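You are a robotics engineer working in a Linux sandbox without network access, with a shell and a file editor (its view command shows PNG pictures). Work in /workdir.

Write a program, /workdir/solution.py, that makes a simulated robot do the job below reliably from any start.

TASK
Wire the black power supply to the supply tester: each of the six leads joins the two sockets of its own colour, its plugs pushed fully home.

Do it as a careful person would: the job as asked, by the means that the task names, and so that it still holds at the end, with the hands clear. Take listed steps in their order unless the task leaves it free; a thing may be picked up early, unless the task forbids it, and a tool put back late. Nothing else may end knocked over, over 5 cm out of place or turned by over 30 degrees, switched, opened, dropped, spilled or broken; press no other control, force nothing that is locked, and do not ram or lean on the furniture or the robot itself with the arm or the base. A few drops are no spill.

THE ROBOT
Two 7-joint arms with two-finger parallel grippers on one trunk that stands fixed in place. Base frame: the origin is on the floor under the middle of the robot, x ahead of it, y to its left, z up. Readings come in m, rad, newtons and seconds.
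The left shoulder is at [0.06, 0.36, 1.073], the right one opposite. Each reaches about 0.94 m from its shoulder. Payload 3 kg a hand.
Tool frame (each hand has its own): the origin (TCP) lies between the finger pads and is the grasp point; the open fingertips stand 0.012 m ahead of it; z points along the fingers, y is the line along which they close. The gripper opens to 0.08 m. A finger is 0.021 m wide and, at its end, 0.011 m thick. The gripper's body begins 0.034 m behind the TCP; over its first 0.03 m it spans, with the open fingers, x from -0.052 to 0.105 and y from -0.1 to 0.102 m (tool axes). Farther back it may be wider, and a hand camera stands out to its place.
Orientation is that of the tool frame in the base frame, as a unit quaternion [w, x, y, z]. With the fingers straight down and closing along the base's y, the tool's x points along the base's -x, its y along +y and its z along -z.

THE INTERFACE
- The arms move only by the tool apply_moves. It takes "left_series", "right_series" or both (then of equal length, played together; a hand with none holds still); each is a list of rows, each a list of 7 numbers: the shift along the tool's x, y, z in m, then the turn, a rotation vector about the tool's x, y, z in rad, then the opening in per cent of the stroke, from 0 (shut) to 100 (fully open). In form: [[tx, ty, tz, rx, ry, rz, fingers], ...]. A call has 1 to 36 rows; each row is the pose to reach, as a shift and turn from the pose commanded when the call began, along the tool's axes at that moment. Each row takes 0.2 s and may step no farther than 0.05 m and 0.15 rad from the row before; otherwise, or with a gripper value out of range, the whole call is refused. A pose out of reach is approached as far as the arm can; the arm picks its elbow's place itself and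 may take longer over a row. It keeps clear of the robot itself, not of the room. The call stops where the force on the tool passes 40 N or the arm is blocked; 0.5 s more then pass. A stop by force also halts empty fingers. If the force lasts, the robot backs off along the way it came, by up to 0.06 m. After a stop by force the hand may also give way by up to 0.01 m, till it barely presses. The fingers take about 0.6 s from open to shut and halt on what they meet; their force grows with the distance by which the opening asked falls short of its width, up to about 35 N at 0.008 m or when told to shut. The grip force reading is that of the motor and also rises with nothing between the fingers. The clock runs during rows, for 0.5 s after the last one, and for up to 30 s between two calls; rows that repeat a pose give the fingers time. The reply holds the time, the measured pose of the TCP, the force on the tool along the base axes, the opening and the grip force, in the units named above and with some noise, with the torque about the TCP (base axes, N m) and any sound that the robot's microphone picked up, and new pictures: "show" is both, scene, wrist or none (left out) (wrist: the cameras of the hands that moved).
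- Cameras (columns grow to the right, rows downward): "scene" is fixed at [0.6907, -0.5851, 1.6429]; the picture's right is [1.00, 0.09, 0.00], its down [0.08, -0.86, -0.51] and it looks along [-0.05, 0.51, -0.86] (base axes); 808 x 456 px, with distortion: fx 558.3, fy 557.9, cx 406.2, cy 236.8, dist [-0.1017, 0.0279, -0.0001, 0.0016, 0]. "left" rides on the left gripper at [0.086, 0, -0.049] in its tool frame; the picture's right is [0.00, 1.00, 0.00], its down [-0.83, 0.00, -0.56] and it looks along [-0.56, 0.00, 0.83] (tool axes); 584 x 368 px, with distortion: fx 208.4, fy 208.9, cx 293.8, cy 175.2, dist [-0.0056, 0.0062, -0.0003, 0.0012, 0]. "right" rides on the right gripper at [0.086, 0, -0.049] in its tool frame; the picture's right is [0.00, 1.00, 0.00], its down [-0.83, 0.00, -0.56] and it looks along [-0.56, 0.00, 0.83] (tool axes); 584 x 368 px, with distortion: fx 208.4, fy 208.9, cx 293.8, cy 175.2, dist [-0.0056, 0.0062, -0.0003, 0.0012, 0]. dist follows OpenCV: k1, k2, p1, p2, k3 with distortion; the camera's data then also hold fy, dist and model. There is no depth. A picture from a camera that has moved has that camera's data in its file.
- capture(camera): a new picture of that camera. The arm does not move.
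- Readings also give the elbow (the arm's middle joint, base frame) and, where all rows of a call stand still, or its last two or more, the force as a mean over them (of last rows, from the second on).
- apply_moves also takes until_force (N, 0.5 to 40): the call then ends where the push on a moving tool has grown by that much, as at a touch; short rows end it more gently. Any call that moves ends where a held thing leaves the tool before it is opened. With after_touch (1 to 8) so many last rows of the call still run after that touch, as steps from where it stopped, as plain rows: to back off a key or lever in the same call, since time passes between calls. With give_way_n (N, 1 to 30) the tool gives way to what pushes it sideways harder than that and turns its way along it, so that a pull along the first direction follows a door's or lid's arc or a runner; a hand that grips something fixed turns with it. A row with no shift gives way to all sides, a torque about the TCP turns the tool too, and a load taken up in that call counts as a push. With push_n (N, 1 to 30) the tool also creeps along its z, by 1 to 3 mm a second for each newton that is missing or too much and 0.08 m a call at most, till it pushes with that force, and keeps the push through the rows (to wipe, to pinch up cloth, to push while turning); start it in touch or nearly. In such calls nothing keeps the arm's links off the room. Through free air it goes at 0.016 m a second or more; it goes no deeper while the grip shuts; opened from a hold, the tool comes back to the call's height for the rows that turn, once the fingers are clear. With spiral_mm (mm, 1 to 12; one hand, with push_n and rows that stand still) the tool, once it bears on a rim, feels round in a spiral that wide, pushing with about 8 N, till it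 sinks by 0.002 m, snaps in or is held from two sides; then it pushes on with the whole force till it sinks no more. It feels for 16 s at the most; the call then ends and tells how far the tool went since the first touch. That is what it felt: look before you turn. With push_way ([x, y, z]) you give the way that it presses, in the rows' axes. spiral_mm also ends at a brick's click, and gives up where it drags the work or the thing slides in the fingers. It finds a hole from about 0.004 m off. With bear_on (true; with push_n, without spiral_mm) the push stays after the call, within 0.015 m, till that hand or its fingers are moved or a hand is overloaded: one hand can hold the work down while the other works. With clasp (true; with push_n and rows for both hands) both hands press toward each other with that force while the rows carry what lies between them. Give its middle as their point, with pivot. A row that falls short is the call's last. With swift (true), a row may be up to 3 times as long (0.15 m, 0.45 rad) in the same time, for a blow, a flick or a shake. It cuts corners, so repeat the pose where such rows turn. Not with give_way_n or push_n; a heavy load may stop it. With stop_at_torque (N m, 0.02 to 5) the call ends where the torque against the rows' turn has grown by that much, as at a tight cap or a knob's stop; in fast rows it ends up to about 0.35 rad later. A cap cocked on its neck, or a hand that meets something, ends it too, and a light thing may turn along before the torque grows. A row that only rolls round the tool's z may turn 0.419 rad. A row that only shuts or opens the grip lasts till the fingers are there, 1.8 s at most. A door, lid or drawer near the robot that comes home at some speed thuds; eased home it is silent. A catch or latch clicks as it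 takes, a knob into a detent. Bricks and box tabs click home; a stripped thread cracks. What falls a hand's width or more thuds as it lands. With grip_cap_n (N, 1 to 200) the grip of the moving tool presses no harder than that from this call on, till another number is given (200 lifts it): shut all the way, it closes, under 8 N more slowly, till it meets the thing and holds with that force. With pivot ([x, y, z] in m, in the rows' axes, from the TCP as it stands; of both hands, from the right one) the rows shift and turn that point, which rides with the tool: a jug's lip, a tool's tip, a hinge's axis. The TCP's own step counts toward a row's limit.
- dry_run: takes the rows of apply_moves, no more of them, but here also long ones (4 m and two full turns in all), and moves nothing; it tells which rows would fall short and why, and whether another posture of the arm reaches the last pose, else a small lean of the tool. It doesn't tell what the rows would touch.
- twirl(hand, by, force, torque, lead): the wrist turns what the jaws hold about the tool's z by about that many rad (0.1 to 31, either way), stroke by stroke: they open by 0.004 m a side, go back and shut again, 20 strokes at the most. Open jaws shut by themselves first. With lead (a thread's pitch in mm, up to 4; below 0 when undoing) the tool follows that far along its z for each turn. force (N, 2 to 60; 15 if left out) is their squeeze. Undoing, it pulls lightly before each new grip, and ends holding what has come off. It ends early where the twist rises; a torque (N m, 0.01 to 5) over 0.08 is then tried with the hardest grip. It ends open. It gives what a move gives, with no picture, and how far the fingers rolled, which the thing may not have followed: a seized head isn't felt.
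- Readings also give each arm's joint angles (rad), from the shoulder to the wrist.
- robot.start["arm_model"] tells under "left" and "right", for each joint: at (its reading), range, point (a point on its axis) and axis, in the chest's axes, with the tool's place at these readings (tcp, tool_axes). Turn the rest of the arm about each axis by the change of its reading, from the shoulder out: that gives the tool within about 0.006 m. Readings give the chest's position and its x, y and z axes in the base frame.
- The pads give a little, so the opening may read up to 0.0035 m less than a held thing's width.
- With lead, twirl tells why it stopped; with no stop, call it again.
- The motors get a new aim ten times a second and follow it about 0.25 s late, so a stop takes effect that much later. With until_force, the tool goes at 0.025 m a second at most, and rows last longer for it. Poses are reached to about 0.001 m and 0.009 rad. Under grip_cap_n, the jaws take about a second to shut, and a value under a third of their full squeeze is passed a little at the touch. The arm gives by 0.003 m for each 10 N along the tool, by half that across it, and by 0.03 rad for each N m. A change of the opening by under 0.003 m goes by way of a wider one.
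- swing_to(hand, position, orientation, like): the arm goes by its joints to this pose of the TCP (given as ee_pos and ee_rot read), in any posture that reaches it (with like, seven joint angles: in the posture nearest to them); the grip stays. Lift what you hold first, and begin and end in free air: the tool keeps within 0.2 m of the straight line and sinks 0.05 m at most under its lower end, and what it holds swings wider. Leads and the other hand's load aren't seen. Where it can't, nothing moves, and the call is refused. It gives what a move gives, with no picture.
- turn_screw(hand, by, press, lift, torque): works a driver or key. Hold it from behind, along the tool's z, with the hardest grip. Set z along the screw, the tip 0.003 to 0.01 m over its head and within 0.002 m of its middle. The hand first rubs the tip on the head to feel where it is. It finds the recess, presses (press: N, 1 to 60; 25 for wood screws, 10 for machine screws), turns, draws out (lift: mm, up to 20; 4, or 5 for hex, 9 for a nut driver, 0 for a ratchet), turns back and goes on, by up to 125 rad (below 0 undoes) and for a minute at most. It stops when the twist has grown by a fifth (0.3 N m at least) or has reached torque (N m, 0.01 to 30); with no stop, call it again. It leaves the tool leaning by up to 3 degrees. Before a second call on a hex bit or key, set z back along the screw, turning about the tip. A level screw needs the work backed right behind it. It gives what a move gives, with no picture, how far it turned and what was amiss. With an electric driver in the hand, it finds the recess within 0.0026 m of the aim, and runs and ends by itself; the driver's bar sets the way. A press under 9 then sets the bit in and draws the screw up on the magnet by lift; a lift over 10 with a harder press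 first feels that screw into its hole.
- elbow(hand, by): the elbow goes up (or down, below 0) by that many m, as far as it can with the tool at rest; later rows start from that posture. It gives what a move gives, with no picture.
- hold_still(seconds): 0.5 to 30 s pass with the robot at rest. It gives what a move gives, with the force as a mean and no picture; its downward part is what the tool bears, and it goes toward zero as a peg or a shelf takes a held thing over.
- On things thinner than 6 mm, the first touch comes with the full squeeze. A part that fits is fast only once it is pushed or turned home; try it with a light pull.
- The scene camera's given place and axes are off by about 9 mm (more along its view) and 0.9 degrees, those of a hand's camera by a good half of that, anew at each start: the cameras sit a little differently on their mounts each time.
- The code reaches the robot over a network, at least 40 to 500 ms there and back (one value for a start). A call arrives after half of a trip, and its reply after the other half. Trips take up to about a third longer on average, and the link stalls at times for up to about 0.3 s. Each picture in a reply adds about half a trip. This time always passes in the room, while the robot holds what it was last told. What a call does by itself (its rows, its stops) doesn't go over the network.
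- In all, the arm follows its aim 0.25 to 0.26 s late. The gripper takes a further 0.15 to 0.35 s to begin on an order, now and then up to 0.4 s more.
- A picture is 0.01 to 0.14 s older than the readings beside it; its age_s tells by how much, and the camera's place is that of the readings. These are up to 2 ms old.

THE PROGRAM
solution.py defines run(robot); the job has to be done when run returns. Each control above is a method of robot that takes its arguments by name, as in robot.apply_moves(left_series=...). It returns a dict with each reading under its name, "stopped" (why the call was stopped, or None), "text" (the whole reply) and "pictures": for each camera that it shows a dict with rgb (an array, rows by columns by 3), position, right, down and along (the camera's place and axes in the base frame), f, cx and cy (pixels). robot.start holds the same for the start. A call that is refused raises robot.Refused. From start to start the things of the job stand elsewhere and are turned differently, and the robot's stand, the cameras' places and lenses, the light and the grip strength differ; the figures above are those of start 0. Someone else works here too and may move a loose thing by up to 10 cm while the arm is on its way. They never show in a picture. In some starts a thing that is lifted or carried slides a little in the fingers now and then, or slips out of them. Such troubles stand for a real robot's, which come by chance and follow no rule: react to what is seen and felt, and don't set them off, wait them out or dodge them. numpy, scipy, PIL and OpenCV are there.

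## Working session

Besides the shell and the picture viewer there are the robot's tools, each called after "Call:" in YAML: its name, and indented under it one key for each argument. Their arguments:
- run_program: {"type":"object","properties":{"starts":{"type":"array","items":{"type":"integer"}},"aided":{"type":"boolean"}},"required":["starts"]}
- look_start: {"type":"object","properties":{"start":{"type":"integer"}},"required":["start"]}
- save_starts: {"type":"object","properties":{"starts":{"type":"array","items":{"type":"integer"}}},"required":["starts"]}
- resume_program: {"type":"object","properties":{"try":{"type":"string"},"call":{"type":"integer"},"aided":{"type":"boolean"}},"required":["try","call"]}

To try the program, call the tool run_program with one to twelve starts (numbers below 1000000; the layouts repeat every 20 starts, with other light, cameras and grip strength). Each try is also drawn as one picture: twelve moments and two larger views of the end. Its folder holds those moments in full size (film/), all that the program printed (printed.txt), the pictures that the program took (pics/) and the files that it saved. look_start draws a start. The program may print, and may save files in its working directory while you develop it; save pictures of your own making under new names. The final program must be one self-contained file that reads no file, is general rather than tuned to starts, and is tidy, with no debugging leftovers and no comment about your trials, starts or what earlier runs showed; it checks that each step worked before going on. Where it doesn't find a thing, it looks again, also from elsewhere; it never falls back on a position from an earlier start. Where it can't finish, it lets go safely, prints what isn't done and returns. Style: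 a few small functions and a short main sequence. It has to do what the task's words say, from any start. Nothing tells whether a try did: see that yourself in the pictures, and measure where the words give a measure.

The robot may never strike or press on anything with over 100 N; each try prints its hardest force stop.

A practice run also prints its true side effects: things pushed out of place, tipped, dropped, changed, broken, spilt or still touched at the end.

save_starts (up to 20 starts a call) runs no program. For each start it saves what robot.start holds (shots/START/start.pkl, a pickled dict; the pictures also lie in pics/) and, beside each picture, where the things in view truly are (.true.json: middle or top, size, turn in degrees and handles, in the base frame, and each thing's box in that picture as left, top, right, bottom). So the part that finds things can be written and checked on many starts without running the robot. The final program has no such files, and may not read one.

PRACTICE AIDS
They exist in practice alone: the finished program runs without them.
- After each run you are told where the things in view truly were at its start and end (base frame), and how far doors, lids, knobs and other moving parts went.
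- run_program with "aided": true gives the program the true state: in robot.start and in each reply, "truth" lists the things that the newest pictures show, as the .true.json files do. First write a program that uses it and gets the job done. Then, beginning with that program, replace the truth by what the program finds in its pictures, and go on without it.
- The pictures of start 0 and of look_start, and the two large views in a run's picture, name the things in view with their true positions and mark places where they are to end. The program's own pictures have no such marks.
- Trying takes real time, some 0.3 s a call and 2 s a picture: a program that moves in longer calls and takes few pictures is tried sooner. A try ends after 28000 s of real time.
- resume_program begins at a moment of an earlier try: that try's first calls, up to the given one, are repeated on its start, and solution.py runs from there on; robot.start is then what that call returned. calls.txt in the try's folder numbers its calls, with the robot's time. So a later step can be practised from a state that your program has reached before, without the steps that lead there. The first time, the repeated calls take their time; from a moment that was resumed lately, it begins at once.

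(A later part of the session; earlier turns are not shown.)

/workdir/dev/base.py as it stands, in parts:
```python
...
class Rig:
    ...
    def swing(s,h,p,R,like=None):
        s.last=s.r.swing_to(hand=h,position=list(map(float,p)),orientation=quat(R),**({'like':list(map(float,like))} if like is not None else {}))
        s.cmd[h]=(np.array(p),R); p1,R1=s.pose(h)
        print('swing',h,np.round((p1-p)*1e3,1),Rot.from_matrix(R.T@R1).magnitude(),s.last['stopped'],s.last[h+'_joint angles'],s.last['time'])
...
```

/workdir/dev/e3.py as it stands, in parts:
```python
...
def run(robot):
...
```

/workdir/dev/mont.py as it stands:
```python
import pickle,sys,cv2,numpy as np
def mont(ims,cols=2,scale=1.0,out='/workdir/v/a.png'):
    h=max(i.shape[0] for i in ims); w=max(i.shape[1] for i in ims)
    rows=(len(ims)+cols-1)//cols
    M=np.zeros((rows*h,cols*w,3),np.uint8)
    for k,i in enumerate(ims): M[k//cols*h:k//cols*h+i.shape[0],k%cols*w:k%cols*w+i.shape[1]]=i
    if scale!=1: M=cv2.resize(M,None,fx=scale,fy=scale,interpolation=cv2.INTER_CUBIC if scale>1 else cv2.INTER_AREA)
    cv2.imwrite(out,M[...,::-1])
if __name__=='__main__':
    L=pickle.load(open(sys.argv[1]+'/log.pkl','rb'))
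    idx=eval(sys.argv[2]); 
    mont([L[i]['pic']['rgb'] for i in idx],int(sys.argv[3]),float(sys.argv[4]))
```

View /workdir/v/a.png

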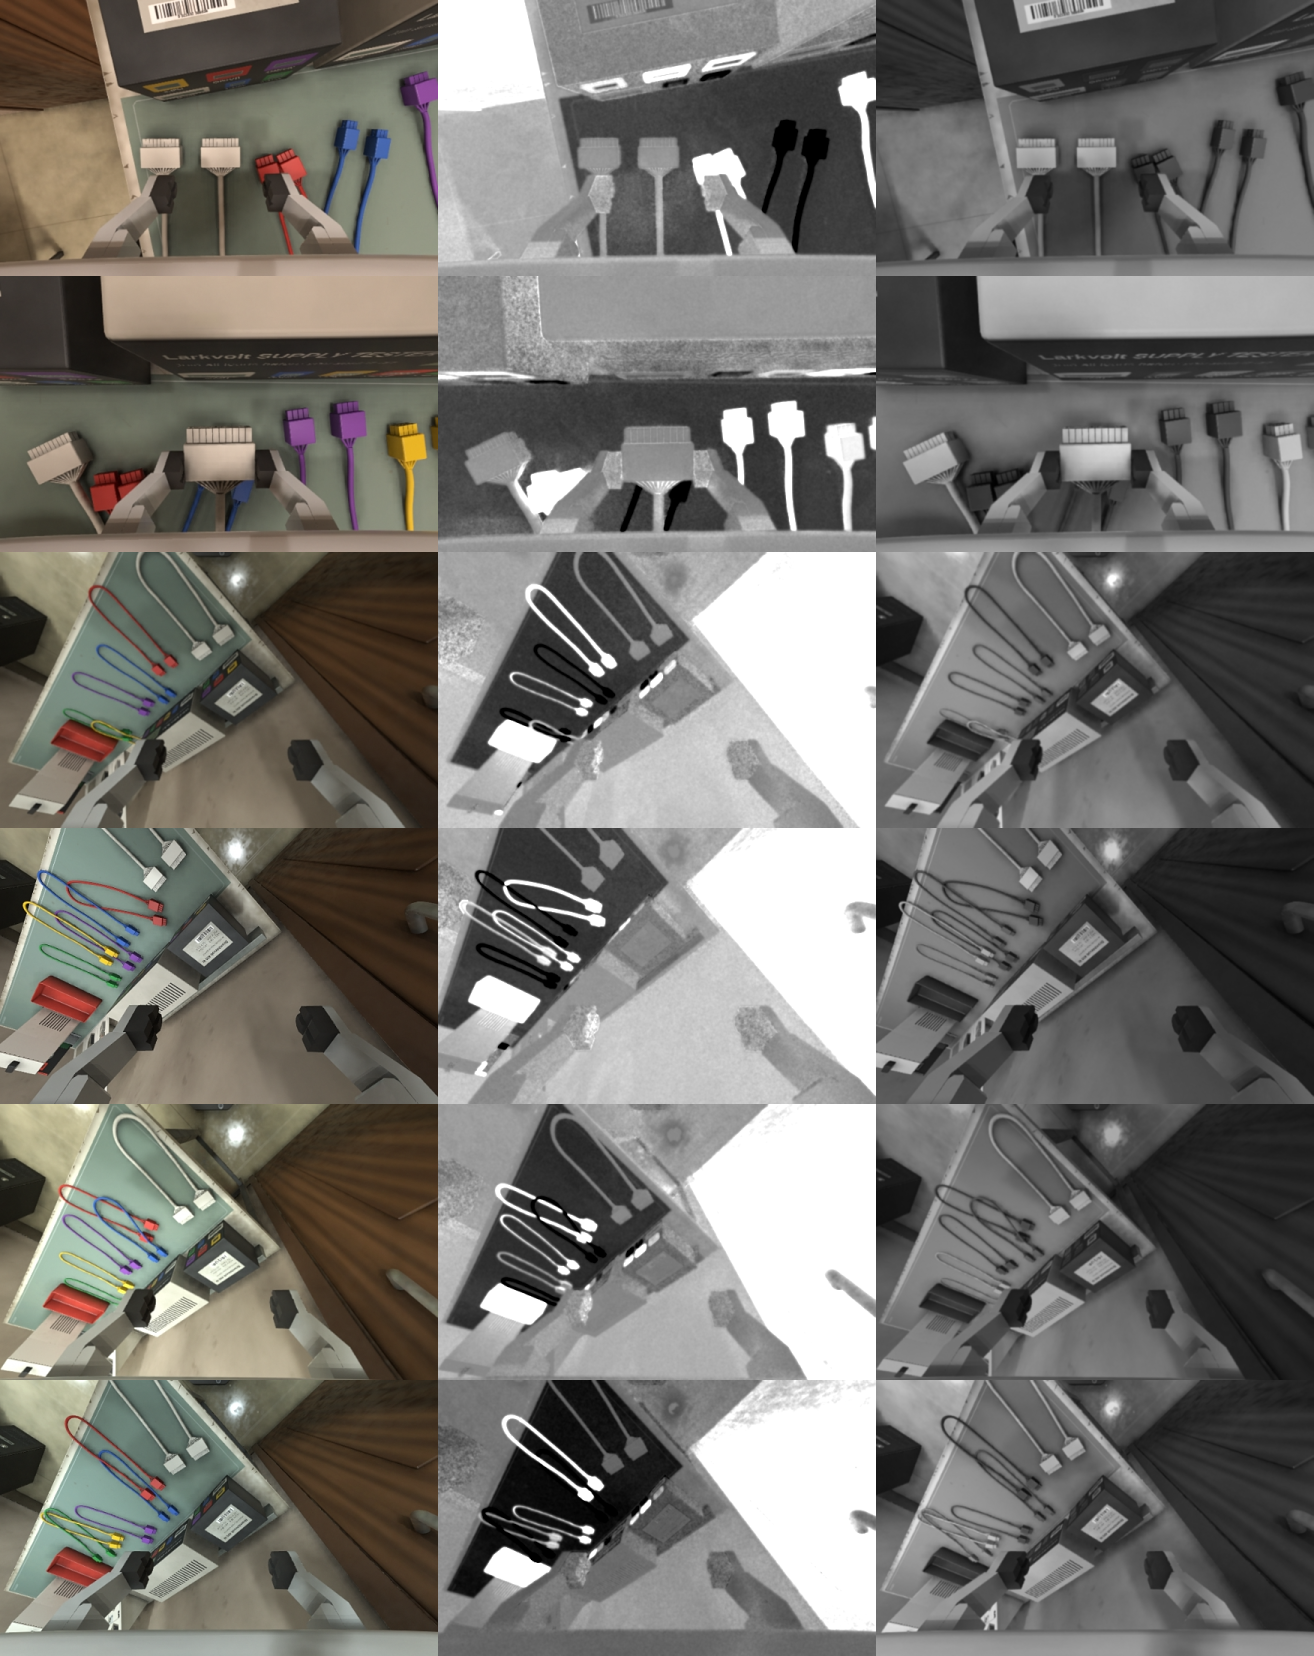

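```bash
mkdir -p /workdir/src; cd /workdir/src; cat > a_head.py <<'EOF'
"""Wire the power supply to the supply tester with six colour-coded leads.

Poses are 4x4 matrices in the base frame. A plug, a socket and a panel have x pointing the way a
plug goes in, y to the left and z up; a plug's origin is the front of its body, so a plug that is
home has the pose of its socket. The hand holds a plug by its sides, leaning back with its camera
ahead, which keeps the palm off the panel and the camera above the device.
"""
import itertools

import cv2
import numpy as np
from scipy.optimize import least_squares
from scipy.spatial.transform import Rotation

COLOURS = ("white", "blue", "green", "red", "yellow", "purple")
HUES = dict(blue=220, green=135, red=2, yellow=48, purple=272)
MAT_TINT = np.array([0.83, 1.0, 0.95])
BARE, HIDDEN = -1, -2
BENCH_HEIGHT = 0.74  # nominal; measured from the sockets

WIDTH = dict(white=0.045, blue=0.016, green=0.016, red=0.023, yellow=0.020, purple=0.023)
NOSE_HEIGHT = dict(white=0.0085, blue=0.0085, green=0.0085, red=0.006, yellow=0.0085, purple=0.006)
BODY, NOSE, FAN, THICK = 0.024, 0.009, 0.012, 0.015
FRAME_RIM, FRAME_HEIGHT = 0.005, 0.023

# Depth, width and height of each device, and its sockets as (y, z) on the panel.
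DEVICES = dict(
    supply=dict(size=(0.14, 0.148, 0.085), sockets=dict(
        white=(0.045, 0.0255), blue=(-0.0115, 0.0255), green=(-0.0525, 0.0255),
        yellow=(0.048, 0.0655), red=(0.0, 0.0655), purple=(-0.048, 0.0655))),
    tester=dict(size=(0.16, 0.286, 0.108), sockets=dict(
        white=(0.1125, 0.0355), blue=(0.0555, 0.0355), yellow=(0.0135, 0.0355),
        red=(-0.0285, 0.0355), green=(-0.0705, 0.0355), purple=(-0.1125, 0.0355))))


class Setback(Exception):
    """A step did not work out; the caller looks again and retries."""


# ---------------------------------------------------------------- geometry

def pose(position=(0, 0, 0), turn=(0, 0, 0)):
    matrix = np.eye(4)
    matrix[:3, :3] = Rotation.from_rotvec(turn).as_matrix()
    matrix[:3, 3] = position
    return matrix


def shift(x=0.0, y=0.0, z=0.0):
    return pose((x, y, z))


def level(position, heading):
    return pose(position, (0, 0, heading))


def heading_of(matrix):
    return np.arctan2(matrix[1, 0], matrix[0, 0])


def vector_of(matrix):
    return np.r_[matrix[:3, 3], Rotation.from_matrix(matrix[:3, :3]).as_rotvec()]


def nudged(matrix, step):
    return matrix @ pose(step[:3], step[3:6])


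def between(a, b):
    return np.linalg.inv(a) @ b


def carry(matrix, points):
    return np.asarray(points, float) @ matrix[:3, :3].T + matrix[:3, 3]


def grid(*axes):
    return np.array(list(itertools.product(*axes)), float)


def lean(tilt, sideways=0.0):
    """The tool pointing down with its camera ahead, leaning back by tilt (degrees)."""
    turn = Rotation.from_euler("XYX", (sideways, -tilt, 180), degrees=True)
    return pose(turn=turn.as_rotvec())


def path(start, end, stride, turn):
    """Evenly spaced poses after start, up to end, at most stride (m) and turn (rad) apart."""
    step = vector_of(between(start, end))
    count = max(1, int(np.ceil(max(np.linalg.norm(step[:3]) / stride, np.linalg.norm(step[3:]) / turn))))
    return [nudged(start, step * k / count) for k in range(1, count + 1)]


EOF
cat > b_arm.py <<'EOF'
# ---------------------------------------------------------------- arms

class Chain:
    """Kinematics of one arm, solved for many poses at once."""

    def __init__(self, start, side):
        model, chest = start["arm_model"][side], np.array(start["chest position"])
        self.zero, self.limits = np.array(model["at"]), np.array(model["range"])
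        self.points, self.axes = np.array(model["point"]) + chest, np.array(model["axis"])
        self.tip, self.tool = np.array(model["tcp"]) + chest, np.array(model["tool_axes"]).T

    def forward(self, joints):
        """Tool position and axes, and the points and axes of the joints, for rows of angles."""
        turn, offset = np.tile(np.eye(3), (len(joints), 1, 1)), np.zeros((len(joints), 3))
        points, axes = [], []
        for point, axis, angle in zip(self.points, self.axes, (joints - self.zero).T):
            points.append(turn @ point + offset)
            axes.append(turn @ axis)
            turn = turn @ Rotation.from_rotvec(np.outer(angle, axis)).as_matrix()
            offset = points[-1] - turn @ point
        return turn @ self.tip + offset, turn @ self.tool, np.stack(points, 1), np.stack(axes, 1)

    def solve(self, goals, joints, rounds=40):
        """Joint angles for each goal, and the room (rad) they leave; below 0 if out of reach."""
        low, high = self.limits.T
        for k in range(rounds):
            tip, tool, points, axes = self.forward(joints)
            twist = Rotation.from_matrix(goals[:, :3, :3] @ tool.transpose(0, 2, 1)).as_rotvec()
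            error = np.c_[goals[:, :3, 3] - tip, 0.3 * twist]
            columns = np.concatenate([np.cross(axes, tip[:, None] - points), 0.3 * axes], 2)
            jacobian = columns.transpose(0, 2, 1)
            inverse = columns @ np.linalg.inv(jacobian @ columns + 1e-4 * np.eye(6))
            ease = 0.2 * (np.exp((low - joints) / 0.25) - np.exp((joints - high) / 0.25))
            ease[:, 2] -= 0.04 * joints[:, 2]
            ease *= k < rounds - 5
            step = ease + (inverse @ (error[..., None] - jacobian @ ease[..., None]))[..., 0]
            step /= np.maximum(1, np.abs(step).max(1, keepdims=True) / 0.3)
            joints = np.clip(joints + step, low, high)
        room = np.minimum(joints - low, high - joints).min(1)
        room = np.minimum(room, joints[:, 3] - 0.5)
        room = np.minimum(room, 1.4 - np.abs(joints[:, 2]))
        return joints, np.where(np.linalg.norm(error, axis=1) < 0.001, room, -1.0)

    def postures(self, goals):
        """Solutions for each goal from each way of twisting the wrist: (goals, ways, ...)."""
        seeds = np.array([[0, 0.7, 0, 1.8, roll, 0.7, spin] for roll, spin in
                          ((-1, -1), (1, -1), (-1, -2.9), (1, 1.4))])
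        joints, room = self.solve(np.repeat(goals, len(seeds), 0), np.tile(seeds, (len(goals), 1)))
        return joints.reshape(len(goals), -1, 7), room.reshape(len(goals), -1)

    def follow(self, joints, poses):
        """Where rows of angles end up along a chain of poses, and the least room on the way."""
        least = np.full(len(joints), np.inf)
        for start, end in zip(poses, poses[1:]):
            for goal in path(start, end, 0.1, 0.3):
                joints, room = self.solve(np.tile(goal, (len(joints), 1, 1)), joints, 12)
                least = np.minimum(least, room)
        return joints, least


class Arm:
    """One arm with its gripper and camera."""

    def __init__(self, robot, side):
        self.robot, self.side, self.reply = robot, side, robot.start
        self.chain = Chain(robot.start, side)
        self.aim, self.opening = self.pose, 0.08
        self.mount = np.zeros(6)
        self.calibrated = False

    def reading(self, name):
        return np.array(self.reply[f"{self.side}_{name}"], float)

    @property
    def pose(self):
        turn = Rotation.from_quat(np.roll(self.reading("ee_rot"), -1))
        return pose(self.reading("ee_pos"), turn.as_rotvec())

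    def rows(self, poses):
        fingers = float(np.clip(self.opening / 0.0008, 0, 100))
        return {f"{self.side}_series": [[*vector_of(between(self.aim, p)).tolist(), fingers] for p in poses]}

    def move(self, *goals, stride=0.04, rest=0, **options):
        """Go through the goals in straight lines; tells whether the last one was commanded."""
        poses = []
        for start, end in zip((self.aim,) + goals, goals):
            poses += path(start, end, stride, min(0.14, 5 * stride + 0.02))
        poses += poses[-1:] * rest
        for first in range(0, len(poses), 36):
            part = poses[first:first + 36]
            self.reply = self.robot.apply_moves(**self.rows(part), **options)
            if self.reply["stopped"] or "push_n" in options:
                self.aim = self.pose
                return False
            self.aim = part[-1]
        return True

    def go(self, *goals, **options):
        if not self.move(*goals, **options):
            raise Setback(f"the {self.side} arm was stopped: {self.reply['stopped']}")

    def settle(self, goal, tolerance=0.0004):
        """Trim away what the joints' friction leaves between the tool and its goal."""
        for _ in range(3):
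            error = between(self.pose, goal)
            if np.linalg.norm(error[:3, 3]) < tolerance or np.linalg.norm(error[:3, 3]) > 0.008:
                break
            self.go(self.aim @ error, rest=1)

    def grip(self, opening):
        self.opening = opening
        self.move(self.aim, rest=2)
        return float(self.reading("width"))

    def swing(self, goal, joints):
        turn = np.roll(Rotation.from_matrix(goal[:3, :3]).as_quat(), 1)
        try:
            self.reply = self.robot.swing_to(hand=self.side, position=goal[:3, 3].tolist(),
                                             orientation=turn.tolist(), like=joints.tolist())
        except self.robot.Refused as refusal:
            raise Setback(f"the {self.side} arm cannot swing there: {refusal}")
        self.aim = self.pose if self.reply["stopped"] else goal

    def look(self):
        self.go(self.aim, show="wrist")
        return View(self.reply["pictures"][self.side], self.mount, self.pose, self.reading("width"))


EOF
cat > c_view.py <<'EOF'
# ---------------------------------------------------------------- pictures

def sample(image, pixels, outside=0):
    maps = np.asarray(pixels, np.float32).reshape(-1, np.shape(pixels)[-2], 2)
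    mode = cv2.INTER_LINEAR if image.dtype == np.float32 else cv2.INTER_NEAREST
    values = cv2.remap(image, maps, None, mode, borderValue=outside)
    return values.reshape(np.shape(pixels)[:-1] + image.shape[2:])


def paint(image, outlines, value=1):
    """Fill the convex hull of each set of pixel positions."""
    for points in outlines:
        hull = cv2.convexHull(np.round(np.clip(points, -3000, 3000) * 16).astype(np.int32))
        cv2.fillConvexPoly(image, hull, value, shift=4)
    return image


def grown(mask, radius):
    size = 2 * int(round(radius)) + 1
    return cv2.dilate(mask.astype(np.uint8), cv2.getStructuringElement(cv2.MORPH_ELLIPSE, (size, size))) > 0


def finger_parts(width):
    """Convex pieces of the two fingers, in the tool frame."""
    parts = []
    for side in (1, -1):
        tip = grid((-0.0105, 0.0105), side * (width / 2 + np.array([0, 0.0145])), (-0.011, 0.012))
        knee = grid((-0.0105, 0.0105), side * (width / 2 + np.array([0.003, 0.027])), (-0.045, -0.024))
        parts += [tip, np.r_[tip[tip[:, 2] < 0], knee]]
    return parts


class View:
    """A picture with its camera, and a label for each pixel: a lead's colour, BARE or HIDDEN."""

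    def __init__(self, picture, mount=np.zeros(6), tool=None, width=0.08):
        self.picture, self.mount, self.tool, self.width = picture, mount, tool, float(width)
        axes = Rotation.from_matrix(np.column_stack([picture[k] for k in ("right", "down", "along")]))
        self.nominal = pose(picture["position"], axes.as_rotvec())
        self.matrix = np.array([[picture["f"], 0, picture["cx"]], [0, picture["fy"], picture["cy"]], [0, 0, 1]])
        self.classify()

    @property
    def camera(self):
        return nudged(self.nominal, self.mount)

    def project(self, points, mount=None):
        camera = self.camera if mount is None else nudged(self.nominal, mount)
        local = (np.asarray(points, float) - camera[:3, 3]) @ camera[:3, :3]
        x, y = (np.clip(local[..., k] / np.maximum(local[..., 2], 1e-4), -2.5, 2.5) for k in (0, 1))
        k1, k2, p1, p2, k3 = self.picture["dist"]
        r = x * x + y * y
        scale = 1 + r * (k1 + r * (k2 + r * k3))
        bent = np.stack([x * scale + 2 * p1 * x * y + p2 * (r + 2 * x * x),
                         y * scale + 2 * p2 * x * y + p1 * (r + 2 * y * y)], -1)
        return bent * self.matrix.diagonal()[:2] + self.matrix[:2, 2]

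    def ground(self, pixels, height):
        """Where the rays through the pixels meet a level plane."""
        flat = cv2.undistortPoints(np.asarray(pixels, float).reshape(-1, 1, 2), self.matrix,
                                   np.array(self.picture["dist"], float)).reshape(-1, 2)
        camera = self.camera
        rays = np.c_[flat, np.ones(len(flat))] @ camera[:3, :3].T
        return camera[:3, 3] + rays * (height - camera[2, 3]) / np.minimum(rays[:, 2:], -1e-3)

    def scale(self, point):
        """Pixels per metre at a point."""
        return self.matrix[0, 0] / max(0.02, between(self.camera, pose(point))[2, 3])

    def gripper_mask(self):
        mask = np.zeros(self.picture["rgb"].shape[:2], np.uint8)
        if self.tool is not None:
            palm = grid((-0.02, 0.018), (-0.102, 0.102), (-0.036, -0.05))
            paint(mask, [self.project(carry(self.tool, part)) for part in finger_parts(self.width) + [palm]])
            mask[int(self.project(carry(self.tool, (0.018, 0, -0.05)))[1]):] = 1
        return mask > 0

    def classify(self):
        """Balance the colours on the grey-green mat, then label the pixels by hue."""
        rgb = cv2.GaussianBlur(self.picture["rgb"].astype(np.float32), (0, 0), 0.6) + 1
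        hidden = self.gripper_mask()
        hue, saturation, value = cv2.split(cv2.cvtColor(rgb, cv2.COLOR_RGB2HSV))
        redness = rgb[..., 0] / rgb[..., 1]
        dull = (saturation < 0.3) & (value > 50) & ~hidden & (rgb[..., 2] < 1.08 * rgb[..., 1])
        floor = np.percentile(redness[dull], 8) if dull.any() else 1
        mat = dull & (redness < floor + 0.05)
        self.rgb = rgb / (np.median(rgb[mat], 0) / MAT_TINT if mat.any() else 128).astype(np.float32)
        hue, saturation, value = cv2.split(cv2.cvtColor(self.rgb, cv2.COLOR_RGB2HSV))
        neutral = (self.rgb[..., 0] > 0.915 * self.rgb[..., 1]) & (saturation < 0.25) & (value > 0.6)
        self.labels = np.full(hue.shape, BARE, np.int16)
        self.labels[grown(~grown(~neutral, 1), 1)] = COLOURS.index("white")
        for colour, middle in HUES.items():
            near = np.abs((hue - middle + 180) % 360 - 180) < (16 if colour in ("red", "yellow") else 26)
            self.labels[near & (saturation > 0.38) & (value > 0.25)] = COLOURS.index(colour)
        self.labels[hidden] = HIDDEN

    def mask(self, colour):
        return self.labels == COLOURS.index(colour)

    def edges(self, colour, points, outward, reach):
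        """Where a colour ends along each outward direction (px from the point), and if it does."""
        steps = np.arange(-reach - 2, reach + 2.25, 0.5)
        pixels = points[:, None] + steps[:, None] * outward[:, None]
        labels = sample(self.labels, pixels, HIDDEN)
        inside = (labels == COLOURS.index(colour)).astype(float)
        count = len(steps) - 8
        drop = sum(inside[:, k:k + count] - inside[:, 8 - k:8 - k + count] for k in range(4)) / 4
        best = np.argmax(drop - 0.25 * np.abs(steps[4:-4]) / reach, 1)
        window = best[:, None] + np.arange(9)
        rgb = np.take_along_axis(sample(self.rgb, pixels), window[..., None], 1)
        contrast = rgb[:, :2].mean(1) - rgb[:, -2:].mean(1)
        fall = np.maximum(-np.diff(np.einsum("nkc,nc->nk", rgb, contrast), axis=1), 1e-9) ** 2
        offset = (fall * (steps[window[:, 1:]] - 0.25)).sum(1) / fall.sum(1)
        seen = (np.take_along_axis(labels, window, 1) != HIDDEN).all(1)
        return offset, seen & (drop[np.arange(len(best)), best] > 0.7), seen


class Outline:
    """Model points on a colour's border, matched to the edges that a picture shows there."""

    def __init__(self, view, colour, placed, points, outward, reach):
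        self.view, pixels = view, view.project(carry(placed, points))
        offset, found, seen = view.edges(colour, pixels, outward, reach)
        self.points, self.outward, self.seen = points[found], outward[found], seen.sum()
        self.targets = (pixels + offset[:, None] * outward)[found]

    def misfit(self, placed, mount=None):
        return ((self.targets - self.view.project(carry(placed, self.points), mount)) * self.outward).sum(1)


def fit(residuals, spread):
    """Parameters, expected within spread of zero, that minimise the residuals (px) robustly."""
    def cost(x):
        r = residuals(x * spread)
        return np.r_[np.sign(r) * np.sqrt(np.log1p((r / 0.5) ** 2)), x]
    return least_squares(cost, np.zeros(len(spread)), method="lm", diff_step=1e-4, max_nfev=30 * len(spread)).x * spread


def normals(view, points, along, middle):
    """Unit directions in the picture across edges through the points, away from middle."""
    pixels = view.project(points)
    tangent = view.project(points + 0.001 * along) - pixels
    across = tangent[:, ::-1] * (1, -1) / (np.linalg.norm(tangent, axis=1, keepdims=True) + 1e-9)
    return across * np.sign(((pixels - view.project(middle)) * across).sum(1, keepdims=True))


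EOF
cat > d_panel.py <<'EOF'
# ---------------------------------------------------------------- sockets

def socket_on(device, colour):
    return shift(0, *DEVICES[device]["sockets"][colour])


def frame_points(device, colour, inset=0.0):
    """Points round a socket's coloured frame in the panel's frame, with the edges' directions."""
    half = (WIDTH[colour] / 2 + FRAME_RIM - inset, FRAME_HEIGHT / 2 - inset)
    across = grid((0,), np.linspace(-0.8, 0.8, 6) * half[0], (half[1], -half[1]))
    upright = grid((0,), (half[0], -half[0]), np.linspace(-0.75, 0.75, 4) * half[1])
    along = np.repeat([(0, 1, 0), (0, 0, 1)], (len(across), len(upright)), 0)
    return carry(socket_on(device, colour), np.r_[across, upright]), along


def search_panel(view, device, height):
    """The best guess at a panel from blobs of its colours, and how well its frames match (0 to 1)."""
    spots = []
    for colour in HUES:
        _, _, stats, middles = cv2.connectedComponentsWithStats(view.mask(colour).astype(np.uint8))
        blobs = middles[1:][(stats[1:, 4] > 8) & (stats[1:, 4] < 5000)]
        y, z = DEVICES[device]["sockets"][colour]
        spots += [(*p[:2], y) for p in (view.ground(blobs, height + z) if len(blobs) else ())]
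    if not spots:
        return None, 0.0
    turns = np.radians(np.arange(0, 360, 2.0))
    x, y, side = (np.repeat(column, len(turns)) for column in np.transpose(spots))
    turns = np.tile(turns, len(spots))
    left = np.c_[-np.sin(turns), np.cos(turns), 0 * turns]
    origins = np.c_[x, y, 0 * x + height] - side[:, None] * left
    facing = np.cross(left, view.camera[:3, 3] - origins)[:, 2] > 0.02
    origins, left, turns = origins[facing], left[facing], turns[facing]
    score = np.zeros(len(turns))
    for colour in HUES:
        points = np.r_[frame_points(device, colour, 0.003)[0][::2], frame_points(device, colour, -0.008)[0][::3]]
        world = origins[:, None] + points[:, 1, None] * left[:, None] + points[:, 2, None] * (0, 0, 1)
        mask = cv2.GaussianBlur(view.mask(colour).astype(np.float32), (0, 0), 1)
        hits = np.concatenate([sample(mask, part) for part in np.array_split(view.project(world), 1 + len(turns) // 30000)])
        score += np.minimum(0.7, hits[:, :10].mean(1) - hits[:, 10:].mean(1)) / (0.7 * len(HUES))
    best = np.argmax(score)
    return level(origins[best], turns[best]), score[best]


def panel_outlines(view, device, panel, filled, reach):
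    """The frames' borders in a picture; of a filled socket only the part above its plug."""
    outlines = []
    eye = between(panel, view.camera)[:3, 3]
    for colour, (y, z) in DEVICES[device]["sockets"].items():
        sight = eye - (0, y, z)
        if -sight[0] < 0.22 * np.linalg.norm(sight):
            continue
        points, along = frame_points(device, colour)
        keep = points[:, 2] > (z + THICK / 2 if (device, colour) in filled else -1)
        outward = normals(view, carry(panel, points[keep]), along[keep] @ panel[:3, :3].T, carry(panel, (0, y, z)))
        outlines.append(Outline(view, colour, panel, points[keep], outward, reach))
    return outlines


def moved_panel(panel, step):
    return panel @ level((step[0], step[1], 0), step[2])


def fit_panel(view, device, panel, filled):
    """A panel's pose refined on one picture, and the number of border points that agree."""
    for reach in (6, 3, 2):
        outlines = panel_outlines(view, device, panel, filled, reach)
        if sum(len(o.points) for o in outlines) < 8:
            return panel, 0
        step = fit(lambda s: np.concatenate([o.misfit(moved_panel(panel, s)) - s[3] for o in outlines]),
                   np.array([0.005, 0.005, 0.01, 0.2]))
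        panel = moved_panel(panel, step)
    return panel, sum(int((np.abs(o.misfit(panel)) < 0.8).sum()) for o in outlines)


def fit_mount(views, panels, filled, free_height):
    """Adjust a hand camera's mount and both panels to all views; returns the panels and the error (px)."""
    mount, names = views[0].mount, list(panels)
    own = {(k, name): fit_panel(view, name, panels[name], filled)[0] for k, view in enumerate(views) for name in names}
    spread = np.r_[[0.005] * 3, [0.008] * 3, 0.003 if free_height else 1e-5, 0.2, [0.01, 0.01, 0.03] * len(names)]
    for reach in (4, 4, 2, 2):
        outlines = [(name, outline) for k, view in enumerate(views) for name in names
                    for outline in panel_outlines(view, name, own.pop((k, name), panels[name]), filled, reach)]

        def placed(step):
            return {name: shift(z=step[6]) @ moved_panel(panels[name], step[8 + 3 * k:]) for k, name in enumerate(names)}

        def residuals(step):
            moved = placed(step)
            return np.concatenate([[]] + [o.misfit(moved[name], mount + step[:6]) - step[7] for name, o in outlines])

        step = fit(residuals, spread)
        errors = np.abs(residuals(step))
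        panels = placed(step)
        mount += step[:6]
    return panels, np.median(errors) if len(errors) > 150 else np.inf


EOF
cat > /workdir/dev/lib.py <<'EOF'
import glob,sys,pickle,json,time
sys.path.insert(0,'/workdir/dev')
from mont import mont
exec(compile(''.join(open(f).read() for f in sorted(glob.glob('/workdir/src/[a-z]_*.py'))),'sol','exec'))
PAL=np.array([[255,255,255],[40,90,255],[0,200,0],[255,0,0],[255,220,0],[170,50,220],[90,40,40],[30,30,30]],np.uint8)
def labimg(v): return PAL[v.labels]
def start(i): return pickle.load(open(f'/workdir/shots/{i}/start.pkl','rb'))
def rpose(r,h):
    return pose(r[h+'_ee_pos'],Rotation.from_quat(np.roll(r[h+'_ee_rot'],-1)).as_rotvec())
EOF
cd /workdir; cat > dev/t1.py <<'EOF'
from lib import *
for i in range(20):
    s=start(i); out=''
    for d in DEVICES:
        for c in ('scene','left','right'):
            v=View(s['pictures'][c],tool=None if c=='scene' else rpose(s,c))
            p,sc=search_panel(v,d,0.74)
            out+=' %s%.2f(%.2f %.2f %3.0f)'%(c[0],sc,*p[:2,3],np.degrees(heading_of(p)))
        out+=' |'
    print(i,out)
L=pickle.load(open('/workdir/runs/002_start0/log.pkl','rb'))
V=[View(L[i]['pic'],tool=rpose(L[i]['read'],'right')) for i in (0,2,3,4,5)]
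m=np.zeros(6)
for v in V: v.mount=m
P={d:max((search_panel(v,d,0.74) for v in V),key=lambda x:x[1]) for d in DEVICES}; print([(np.round(vector_of(p),3),s) for p,s in P.values()])
t=time.time(); P,e=fit_mount(V,{d:p for d,(p,s) in P.items()},set(),True); print(time.time()-t,np.round(m,4),e,[np.round(vector_of(p),4) for p in P.values()])
for v in V: v.classify()
L=pickle.load(open('/workdir/runs/003_start0/log.pkl','rb'))
V2=[View(L[i]['pic'],tool=rpose(L[i]['read'],'left'),width=L[i]['read']['left_width']) for i in (0,1,3)]
mont([labimg(v) for v in V[:3]+V2],3,0.8)
EOF
time python3 dev/t1.py
```

```text
0  s1.00(0.60 0.08  46) l0.45(0.60 0.10  46) r1.00(0.60 0.09  42) | s0.99(0.78 -0.08  46) l0.31(0.59 0.12  46) r0.91(0.78 -0.08  46) |
1  s0.74(0.58 0.13  48) l0.55(0.60 0.11  46) r0.80(0.59 0.11  52) | s0.70(0.77 -0.06  46) l0.30(0.59 0.13  46) r0.90(0.77 -0.07  46) |
2  s1.00(0.60 0.03  42) l0.92(0.60 0.03  44) r0.80(0.60 0.04  40) | s1.00(0.79 -0.13  44) l0.52(0.79 -0.13  46) r1.00(0.78 -0.13  42) |
3  s0.98(0.54 0.04  44) l0.20(1.18 -0.64 -76) r1.00(0.54 0.01  44) | s1.00(0.69 -0.14  44) l0.35(0.52 -0.08 -76) r0.96(0.68 -0.15  42) |
4  s0.50(0.56 0.06  48) l0.82(0.53 0.04  48) r0.93(0.54 0.04  48) | s0.37(0.73 -0.12  44) l0.35(0.52 0.07  48) r0.88(0.70 -0.13  42) |
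5  s1.00(0.55 0.04  38) l0.35(0.53 0.04  44) r0.95(0.54 0.02  46) | s1.00(0.71 -0.14  40) l0.20(0.78 -0.28 -52) r1.00(0.70 -0.15  40) |
6  s0.61(0.60 0.12  44) l0.20(0.71 -0.04 -66) r0.45(0.78 -0.13  40) | s0.49(0.77 -0.07  44) l0.20(0.78 -0.05 -70) r0.96(0.79 -0.07  40) |
7  s1.00(0.59 0.08  42) l0.21(0.51 -0.17 -28) r0.80(0.56 0.05  38) | s1.00(0.76 -0.11  46) l0.22(0.83 -0.23 -72) r1.00(0.73 -0.12  46) |
8  s0.19(0.66 -0.11  42) l0.20(1.16 -0.62 -46) r1.00(0.52 0.04  46) | s0.39(0.71 -0.16  44) l0.22(0.60 -0.15 -20) r0.98(0.71 -0.14  44) |
9  s1.00(0.60 0.13  44) l0.20(1.27 -0.57 -76) r1.00(0.60 0.12  42) | s0.96(0.78 -0.06  44) l0.20(0.63 -0.13 -24) r1.00(0.78 -0.07  42) |
10  s1.00(0.59 0.03  44) l0.20(0.72 -0.10 -70) r1.00(0.60 0.04  38) | s1.00(0.77 -0.15  44) l0.24(0.56 -0.21 -60) r1.00(0.78 -0.15  42) |
11  s1.00(0.58 0.05  36) l0.20(0.74 -0.13 -78) r1.00(0.59 0.05  36) | s1.00(0.76 -0.13  42) l0.20(0.82 -0.14 -80) r1.00(0.77 -0.14  42) |
12  s1.00(0.60 0.12  42) l0.62(0.60 0.11  44) r0.80(0.61 0.11  38) | s1.00(0.78 -0.05  46) l0.34(0.60 0.13  42) r1.00(0.78 -0.07  44) |
13  s1.00(0.32 0.47  90) l0.20(0.62 0.26   0) r0.65(0.36 0.39  86) | s0.98(0.59 0.47  94) l0.22(0.39 0.34 -86) r1.00(0.60 0.39  92) |
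14  s1.00(0.55 0.03  42) l0.64(0.57 0.01  44) r1.00(0.56 0.00  44) | s1.00(0.73 -0.16  46) l0.35(0.57 0.03  42) r0.98(0.73 -0.17  46) |
15  s1.00(0.63 0.20  46) l0.65(0.60 0.11  44) r0.46(0.77 -0.13  42) | s0.96(0.83 -0.00  44) l0.35(0.59 0.14  44) r0.97(0.78 -0.07  42) |
16  s1.00(0.45 0.42  84) l0.22(0.93 0.36 -52) r1.00(0.47 0.41  90) | s1.00(0.70 0.40  88) l0.21(0.81 0.36  72) r0.95(0.72 0.40  90) |
17  s1.00(0.54 0.06  46) l0.53(0.52 0.02  48) r0.97(0.53 0.03  50) | s1.00(0.73 -0.11  44) l0.33(0.51 0.04  48) r1.00(0.71 -0.14  42) |
18  s0.89(0.59 0.16  64) l0.20(0.61 -0.13  16) r1.00(0.51 0.03  42) | s0.86(0.81 -0.03  46) l0.20(0.74 -0.15 -68) r1.00(0.69 -0.14  46) |
19  s1.00(0.54 0.06  42) l0.21(0.65 -0.09 -38) r0.80(0.53 0.03  50) | s1.00(0.70 -0.12  42) l0.21(0.58 -0.16 -42) r1.00(0.69 -0.14  40) |
[(array([0.602, 0.088, 0.74 , 0.   , 0.   , 0.768]), np.float64(1.0000000149011612)), (array([ 0.776, -0.078,  0.74 ,  0.   ,  0.   ,  0.803]), np.float64(1.0000000149011612))]
7.086693286895752 [-0.0008  0.006  -0.0092  0.0015 -0.009  -0.0072] 0.1652263106964767 [array([0.6055, 0.0934, 0.7395, 0.    , 0.    , 0.8064]), array([ 0.7909, -0.0783,  0.7395,  0.    ,  0.    ,  0.8099])]
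real	0m22.452s
user	0m20.121s
sys	0m3.121s
```

View /workdir/v/a.png

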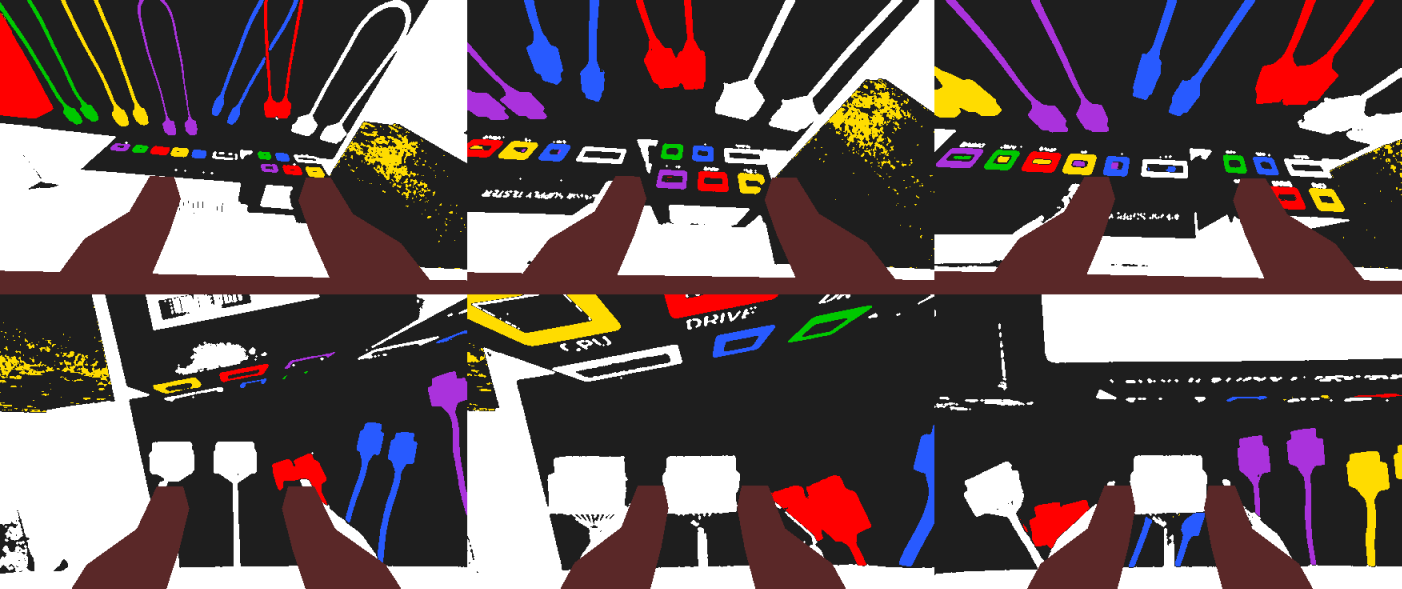

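```bash
cd /workdir/src; cat > e_plug.py <<'EOF'
# ---------------------------------------------------------------- plugs

def plug_parts(colour):
    """Corners of a plug's body, nose, fan of wires and first stretch of cable."""
    half, nose, cable = WIDTH[colour] / 2, NOSE_HEIGHT[colour] / 2, (-0.0025, 0.0025)
    fan = grid((-BODY,), (0.003 - half, half - 0.003), (-nose / 2, nose / 2))
    return [grid((-BODY, 0), (-half, half), (-THICK / 2, THICK / 2)),
            grid((0, NOSE), (0.002 - half, half - 0.002), (-nose, nose)),
            np.r_[fan, grid((-BODY - FAN,), cable, cable)],
            grid((-BODY - FAN, -BODY - FAN - 0.014), cable, cable)]


def silhouette(view, colour, plug, parts=slice(None)):
    return paint(np.zeros(view.labels.shape, np.uint8),
                 [view.project(carry(plug, part)) for part in plug_parts(colour)[parts]]) > 0


def plug_templates(view, colour, spot, half):
    """Inside and surround of a plug lying at spot, as this camera sees it, for each heading."""
    eye, templates = view.camera[:3, 3] - spot, []
    for heading in np.radians(np.arange(0, 360, 5)):
        placed = level((0, 0, 0), heading) @ shift(BODY / 2)
        parts = [carry(placed, part) for part in plug_parts(colour)]
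        flat = [(eye[:2] + (p[:, :2] - eye[:2]) * eye[2] / (eye[2] - p[:, 2:])) * 1000 + half for p in parts]
        inside = paint(np.zeros((2 * half + 1,) * 2, np.uint8), flat)
        surround = grown(inside, 3) & ~inside.astype(bool) & ~grown(paint(0 * inside, flat[3:]), 4)
        weight = inside + paint(0 * inside, flat[1:2]) + paint(0 * inside, flat[3:])
        weight = weight.astype(np.float32) / weight.sum()
        templates.append((heading, weight, surround.astype(np.float32) / surround.sum()))
    return templates


def match_plug(view, colour, labels, spot, templates, half, slack=24):
    """The best lying plug near spot, and its score (1 is a perfect match)."""
    steps = np.arange(-half - slack, half + slack + 1) / 1000
    x, y = np.meshgrid(steps, steps)
    patch = sample(labels, view.project(spot + np.dstack([x, y, 0 * x])), HIDDEN)
    own = (patch == COLOURS.index(colour)).astype(np.float32)
    within, around = own - (patch == BARE), (patch != HIDDEN) - 2 * own
    best = (-np.inf, None)
    for heading, weight, surround in templates:
        score = 0.6 * cv2.matchTemplate(within, weight, cv2.TM_CCORR)
        _, top, _, at = cv2.minMaxLoc(score + 0.4 * cv2.matchTemplate(around, surround, cv2.TM_CCORR))
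        if top > best[0]:
            best = top, level(spot + (np.r_[at, slack] - slack) / 1000, heading) @ shift(BODY / 2)
    return best


def find_plugs(view, colour, height, ignore, count):
    """Up to count plugs of a colour that lie on the bench, as (score, pose), outside the ignored pixels."""
    labels = np.where(ignore, HIDDEN, view.labels).astype(np.int16)
    own = (labels == COLOURS.index(colour)).astype(np.float32)
    size = view.scale((*view.camera[:2, 3], height)) * min(WIDTH[colour], 0.03)
    blobs = cv2.GaussianBlur(own, (0, 0), 0.3 * size) - 0.7 * cv2.GaussianBlur(
        np.maximum(own, ignore * np.float32(colour == "white")), (0, 0), 1.2 * size)
    spots, half, found = [], 46, []
    while len(spots) < count + 3 and blobs.max() > 0.22:
        at = cv2.minMaxLoc(blobs)[3]
        cv2.circle(blobs, at, int(size), 0, -1)
        spot = view.ground([at], height + THICK / 2)[0]
        spots.append((spot, plug_templates(view, colour, spot, half)))
    while spots and len(found) < count:
        score, plug = max((match_plug(view, colour, labels, *spot, half) for spot in spots), key=lambda m: m[0])
        if score < 0.5:
            break
        found.append((score, plug))
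        labels[grown(silhouette(view, colour, plug), 1)] = HIDDEN
    return found


def plug_outline(view, colour, plug, others, reach):
    """The border of a plug's body and nose, where no other part of that colour adjoins it."""
    parts, points, outward = plug_parts(colour), [], []
    for k, corners in enumerate(parts[:2]):
        rest = others | silhouette(view, colour, plug, slice(1 - k, 2 - k)) | silhouette(view, colour, plug, slice(2, 4))
        hull = corners[cv2.convexHull(view.project(carry(plug, corners)).astype(np.float32), returnPoints=False)[:, 0]]
        for a, b in zip(hull, np.roll(hull, 1, 0)):
            length = np.linalg.norm(b - a)
            edge = a + np.arange(0.0012, length - 0.001, 0.0012)[:, None] * (b - a) / length
            across = normals(view, carry(plug, edge), plug[:3, :3] @ (b - a) / length, carry(plug, corners.mean(0)))
            clear = sample(rest.astype(np.uint8), view.project(carry(plug, edge)) + 2 * across) == 0
            points.append(edge[clear])
            outward.append(across[clear])
    return Outline(view, colour, plug, np.concatenate(points), np.concatenate(outward), reach)


def fit_plug(view, colour, plug, spread, others=False, reaches=(5, 3, 2)):
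    """A plug's pose refined on its border, and the share of the border that agrees."""
    step = np.zeros(6)
    for reach in reaches:
        outline = plug_outline(view, colour, nudged(plug, step), others, reach)
        if len(outline.points) < 12:
            return plug, 0.0
        step = fit(lambda s: outline.misfit(nudged(plug, s)), np.array(spread))
    return nudged(plug, step), (np.abs(outline.misfit(nudged(plug, step))) < 1).sum() / max(outline.seen, 25)


EOF
cd /workdir; cat > dev/t2.py <<'EOF'
from lib import *
def tp(t): return level(t['centre'],np.radians(t['yaw']+90))@shift(0.0125)
def draw(v,im,colour,p):
    for part in plug_parts(colour):
        h=cv2.convexHull((v.project(carry(p,part))*3+1).astype(np.int32)); cv2.polylines(im,[h],True,(0,255,255),1)
L=pickle.load(open('/workdir/runs/003_start0/log.pkl','rb')); ims=[]
for i in (0,3,9):
    v=View(L[i]['pic'],tool=rpose(L[i]['read'],'left'),width=L[i]['read']['left_width'])
    im=cv2.resize(v.picture['rgb'],None,fx=3,fy=3)
    ign=np.zeros(v.labels.shape,bool); ign[:120]=True
    for c in COLOURS:
        t=time.time(); F=find_plugs(v,c,0.74,ign,2)
        for k,(s,p) in enumerate(F):
            oth=silhouette(v,c,F[1-k][1]) if len(F)>1 else False
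            p2,q=fit_plug(v,c,p,[0.003,0.003,0.001,0.04,0.04,0.1],oth); draw(v,im,c,p2)
            T=[tp(t) for t in L[i]['truth'] if t['name']==c+' plug']
            e=min((vector_of(between(t,p2)) for t in T),key=lambda e:np.linalg.norm(e[:3])) if T else np.zeros(6)
            print(i,c,'%.2f %.2f'%(s,q),np.round(e[:3]*1e3,1),np.round(np.degrees(e[3:]),1),'%.1fs'%(time.time()-t))
    ims.append(im[330:900])
mont(ims,1,0.85)
EOF
time python3 dev/t2.py
```

```text
Traceback (most recent call last):
  File "/workdir/dev/t2.py", line 12, in <module>
    t=time.time(); F=find_plugs(v,c,0.74,ign,2)
                     ~~~~~~~~~~^^^^^^^^^^^^^^^^
  File "sol", line 527, in find_plugs
  File "sol", line 527, in <genexpr>
  File "sol", line 506, in match_plug
cv2.error: OpenCV(4.12.0) /io/opencv/modules/imgproc/src/templmatch.cpp:1168: error: (-215:Assertion failed) (depth == CV_8U || depth == CV_32F) && type == _templ.type() && _img.dims() <= 2 in function 'matchTemplate'


real	0m1.943s
user	0m1.134s
sys	0m0.976s
```

View /workdir/v/a.png

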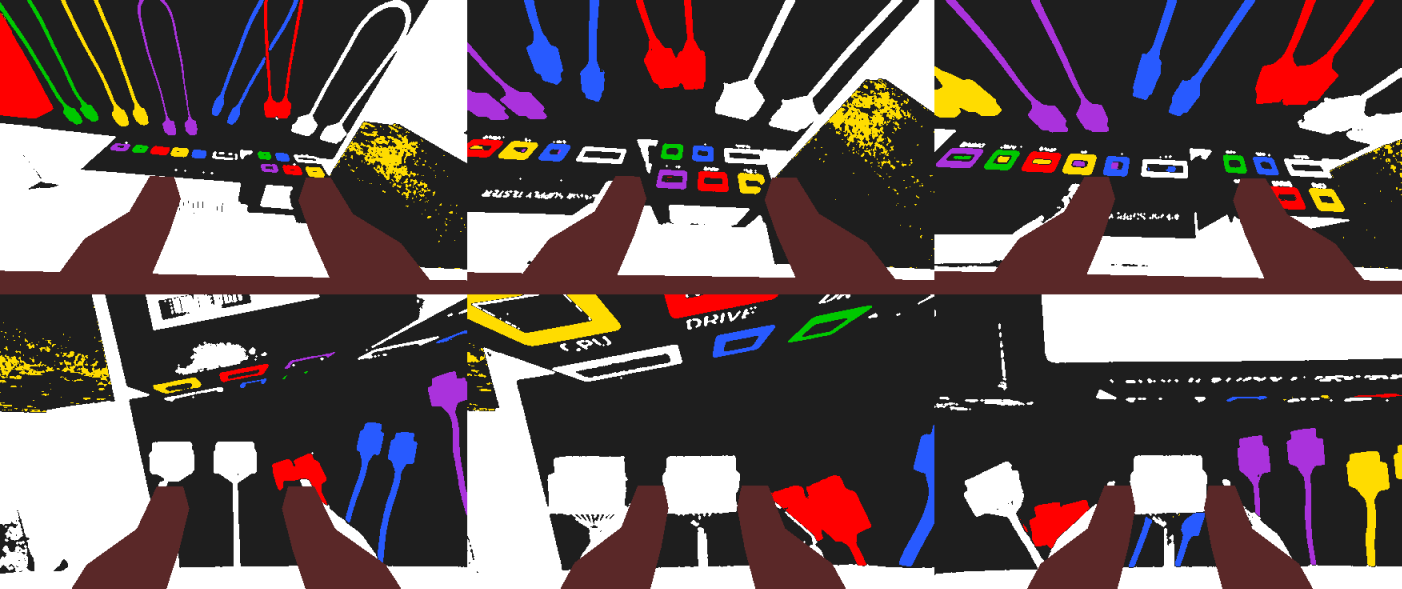

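```bash
cd /workdir; sed -i 's|weight = weight.astype(np.float32) / weight.sum()|weight = np.float32(weight / weight.sum())|; s|surround.astype(np.float32) / surround.sum()|np.float32(surround / surround.sum())|' src/e_plug.py; time python3 dev/t2.py
```

```text
0 white 0.89 0.92 [ 2.7  1.7 -4.6] [-1.5 -5.   0.9] 9.1s
0 white 0.81 0.89 [ 2.8  2.2 -4.6] [-11.6   0.1   1.5] 9.2s
0 blue 0.78 0.94 [ 4.8  5.8 -3.7] [-15.   -3.2   3.1] 8.6s
0 blue 0.75 0.76 [ 6.   6.3 -3.7] [12.4 -3.1  4.7] 9.1s
0 red 0.63 0.63 [ 5.3  1.  -1.7] [-2.7 -3.2  1.5] 5.0s
3 white 0.72 0.72 [ 1.3 -0.3 -3.6] [-7.7 -1.1 -0.7] 8.2s
3 white 0.64 0.50 [-19.  -22.2 -47.6] [  0.6   0.2 -90.2] 8.3s
3 blue 0.51 0.36 [ 7.6  5.1 -0.5] [-4.2 -3.2  5.8] 8.3s
3 red 0.65 0.63 [ 3.3 -2.7 -2. ] [-0.7 -4.1 -2. ] 4.9s
3 yellow 0.77 0.82 [ 7.9  3.1 -4. ] [ 9.6 -2.4  3.1] 8.2s
3 purple 0.71 0.71 [ 4.8  2.6 -2.8] [-10.4  -4.3   2.1] 8.3s
3 purple 0.69 0.79 [ 5.4  1.7 -4.6] [ 9.7 -4.7  3.7] 8.6s
9 white 0.90 0.94 [ 3.3  1.3 -5.4] [-1.4 -5.3  0.7] 8.4s
9 white 0.69 0.49 [  4.  -21.7 -28.5] [-4.9  1.  -0.2] 8.5s
9 red 0.63 0.88 [ 5.3  2.8 -2. ] [-1.6 -7.3  4.7] 8.4s
9 red 0.52 0.83 [ 5.4  3.4 -1.9] [ 0.9 -7.6  3.7] 8.5s
9 purple 0.70 0.76 [ 6.7  9.6 -1.4] [ 7.   1.7 -2. ] 5.1s
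real	1m31.185s
user	1m30.039s
sys	0m1.392s
```

```bash
cd /workdir; cat > dev/t3.py <<'EOF'
from lib import *
import cProfile,pstats
L=pickle.load(open('/workdir/runs/003_start0/log.pkl','rb')); i=0
v=View(L[i]['pic'],tool=rpose(L[i]['read'],'left'),width=L[i]['read']['left_width'])
ign=np.zeros(v.labels.shape,bool); ign[:120]=True
def f():
    F=find_plugs(v,'blue',0.74,ign,2); fit_plug(v,'blue',F[0][1],[0.003,0.003,0.001,0.04,0.04,0.1])
cProfile.run('f()','/tmp/p'); pstats.Stats('/tmp/p').sort_stats('tottime').print_stats(6)
EOF
python3 dev/t3.py | tail -12; env | grep -i thread; uptime
```

```text
   Ordered by: internal time
   List reduced from 254 to 6 due to restriction <6>

   ncalls  tottime  percall  cumtime  percall filename:lineno(function)
     1440    7.861    0.005    7.861    0.005 {matchTemplate}
       10    0.073    0.007    7.988    0.799 sol:497(match_plug)
     1210    0.067    0.000    0.141    0.000 sol:268(project)
        5    0.064    0.013    0.247    0.049 sol:482(plug_templates)
     3126    0.050    0.000    0.067    0.000 sol:42(pose)
      722    0.050    0.000    0.050    0.000 {dilate}


 08:42:55 up 33 min,  0 users,  load average: 0.77, 0.39, 0.15
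```

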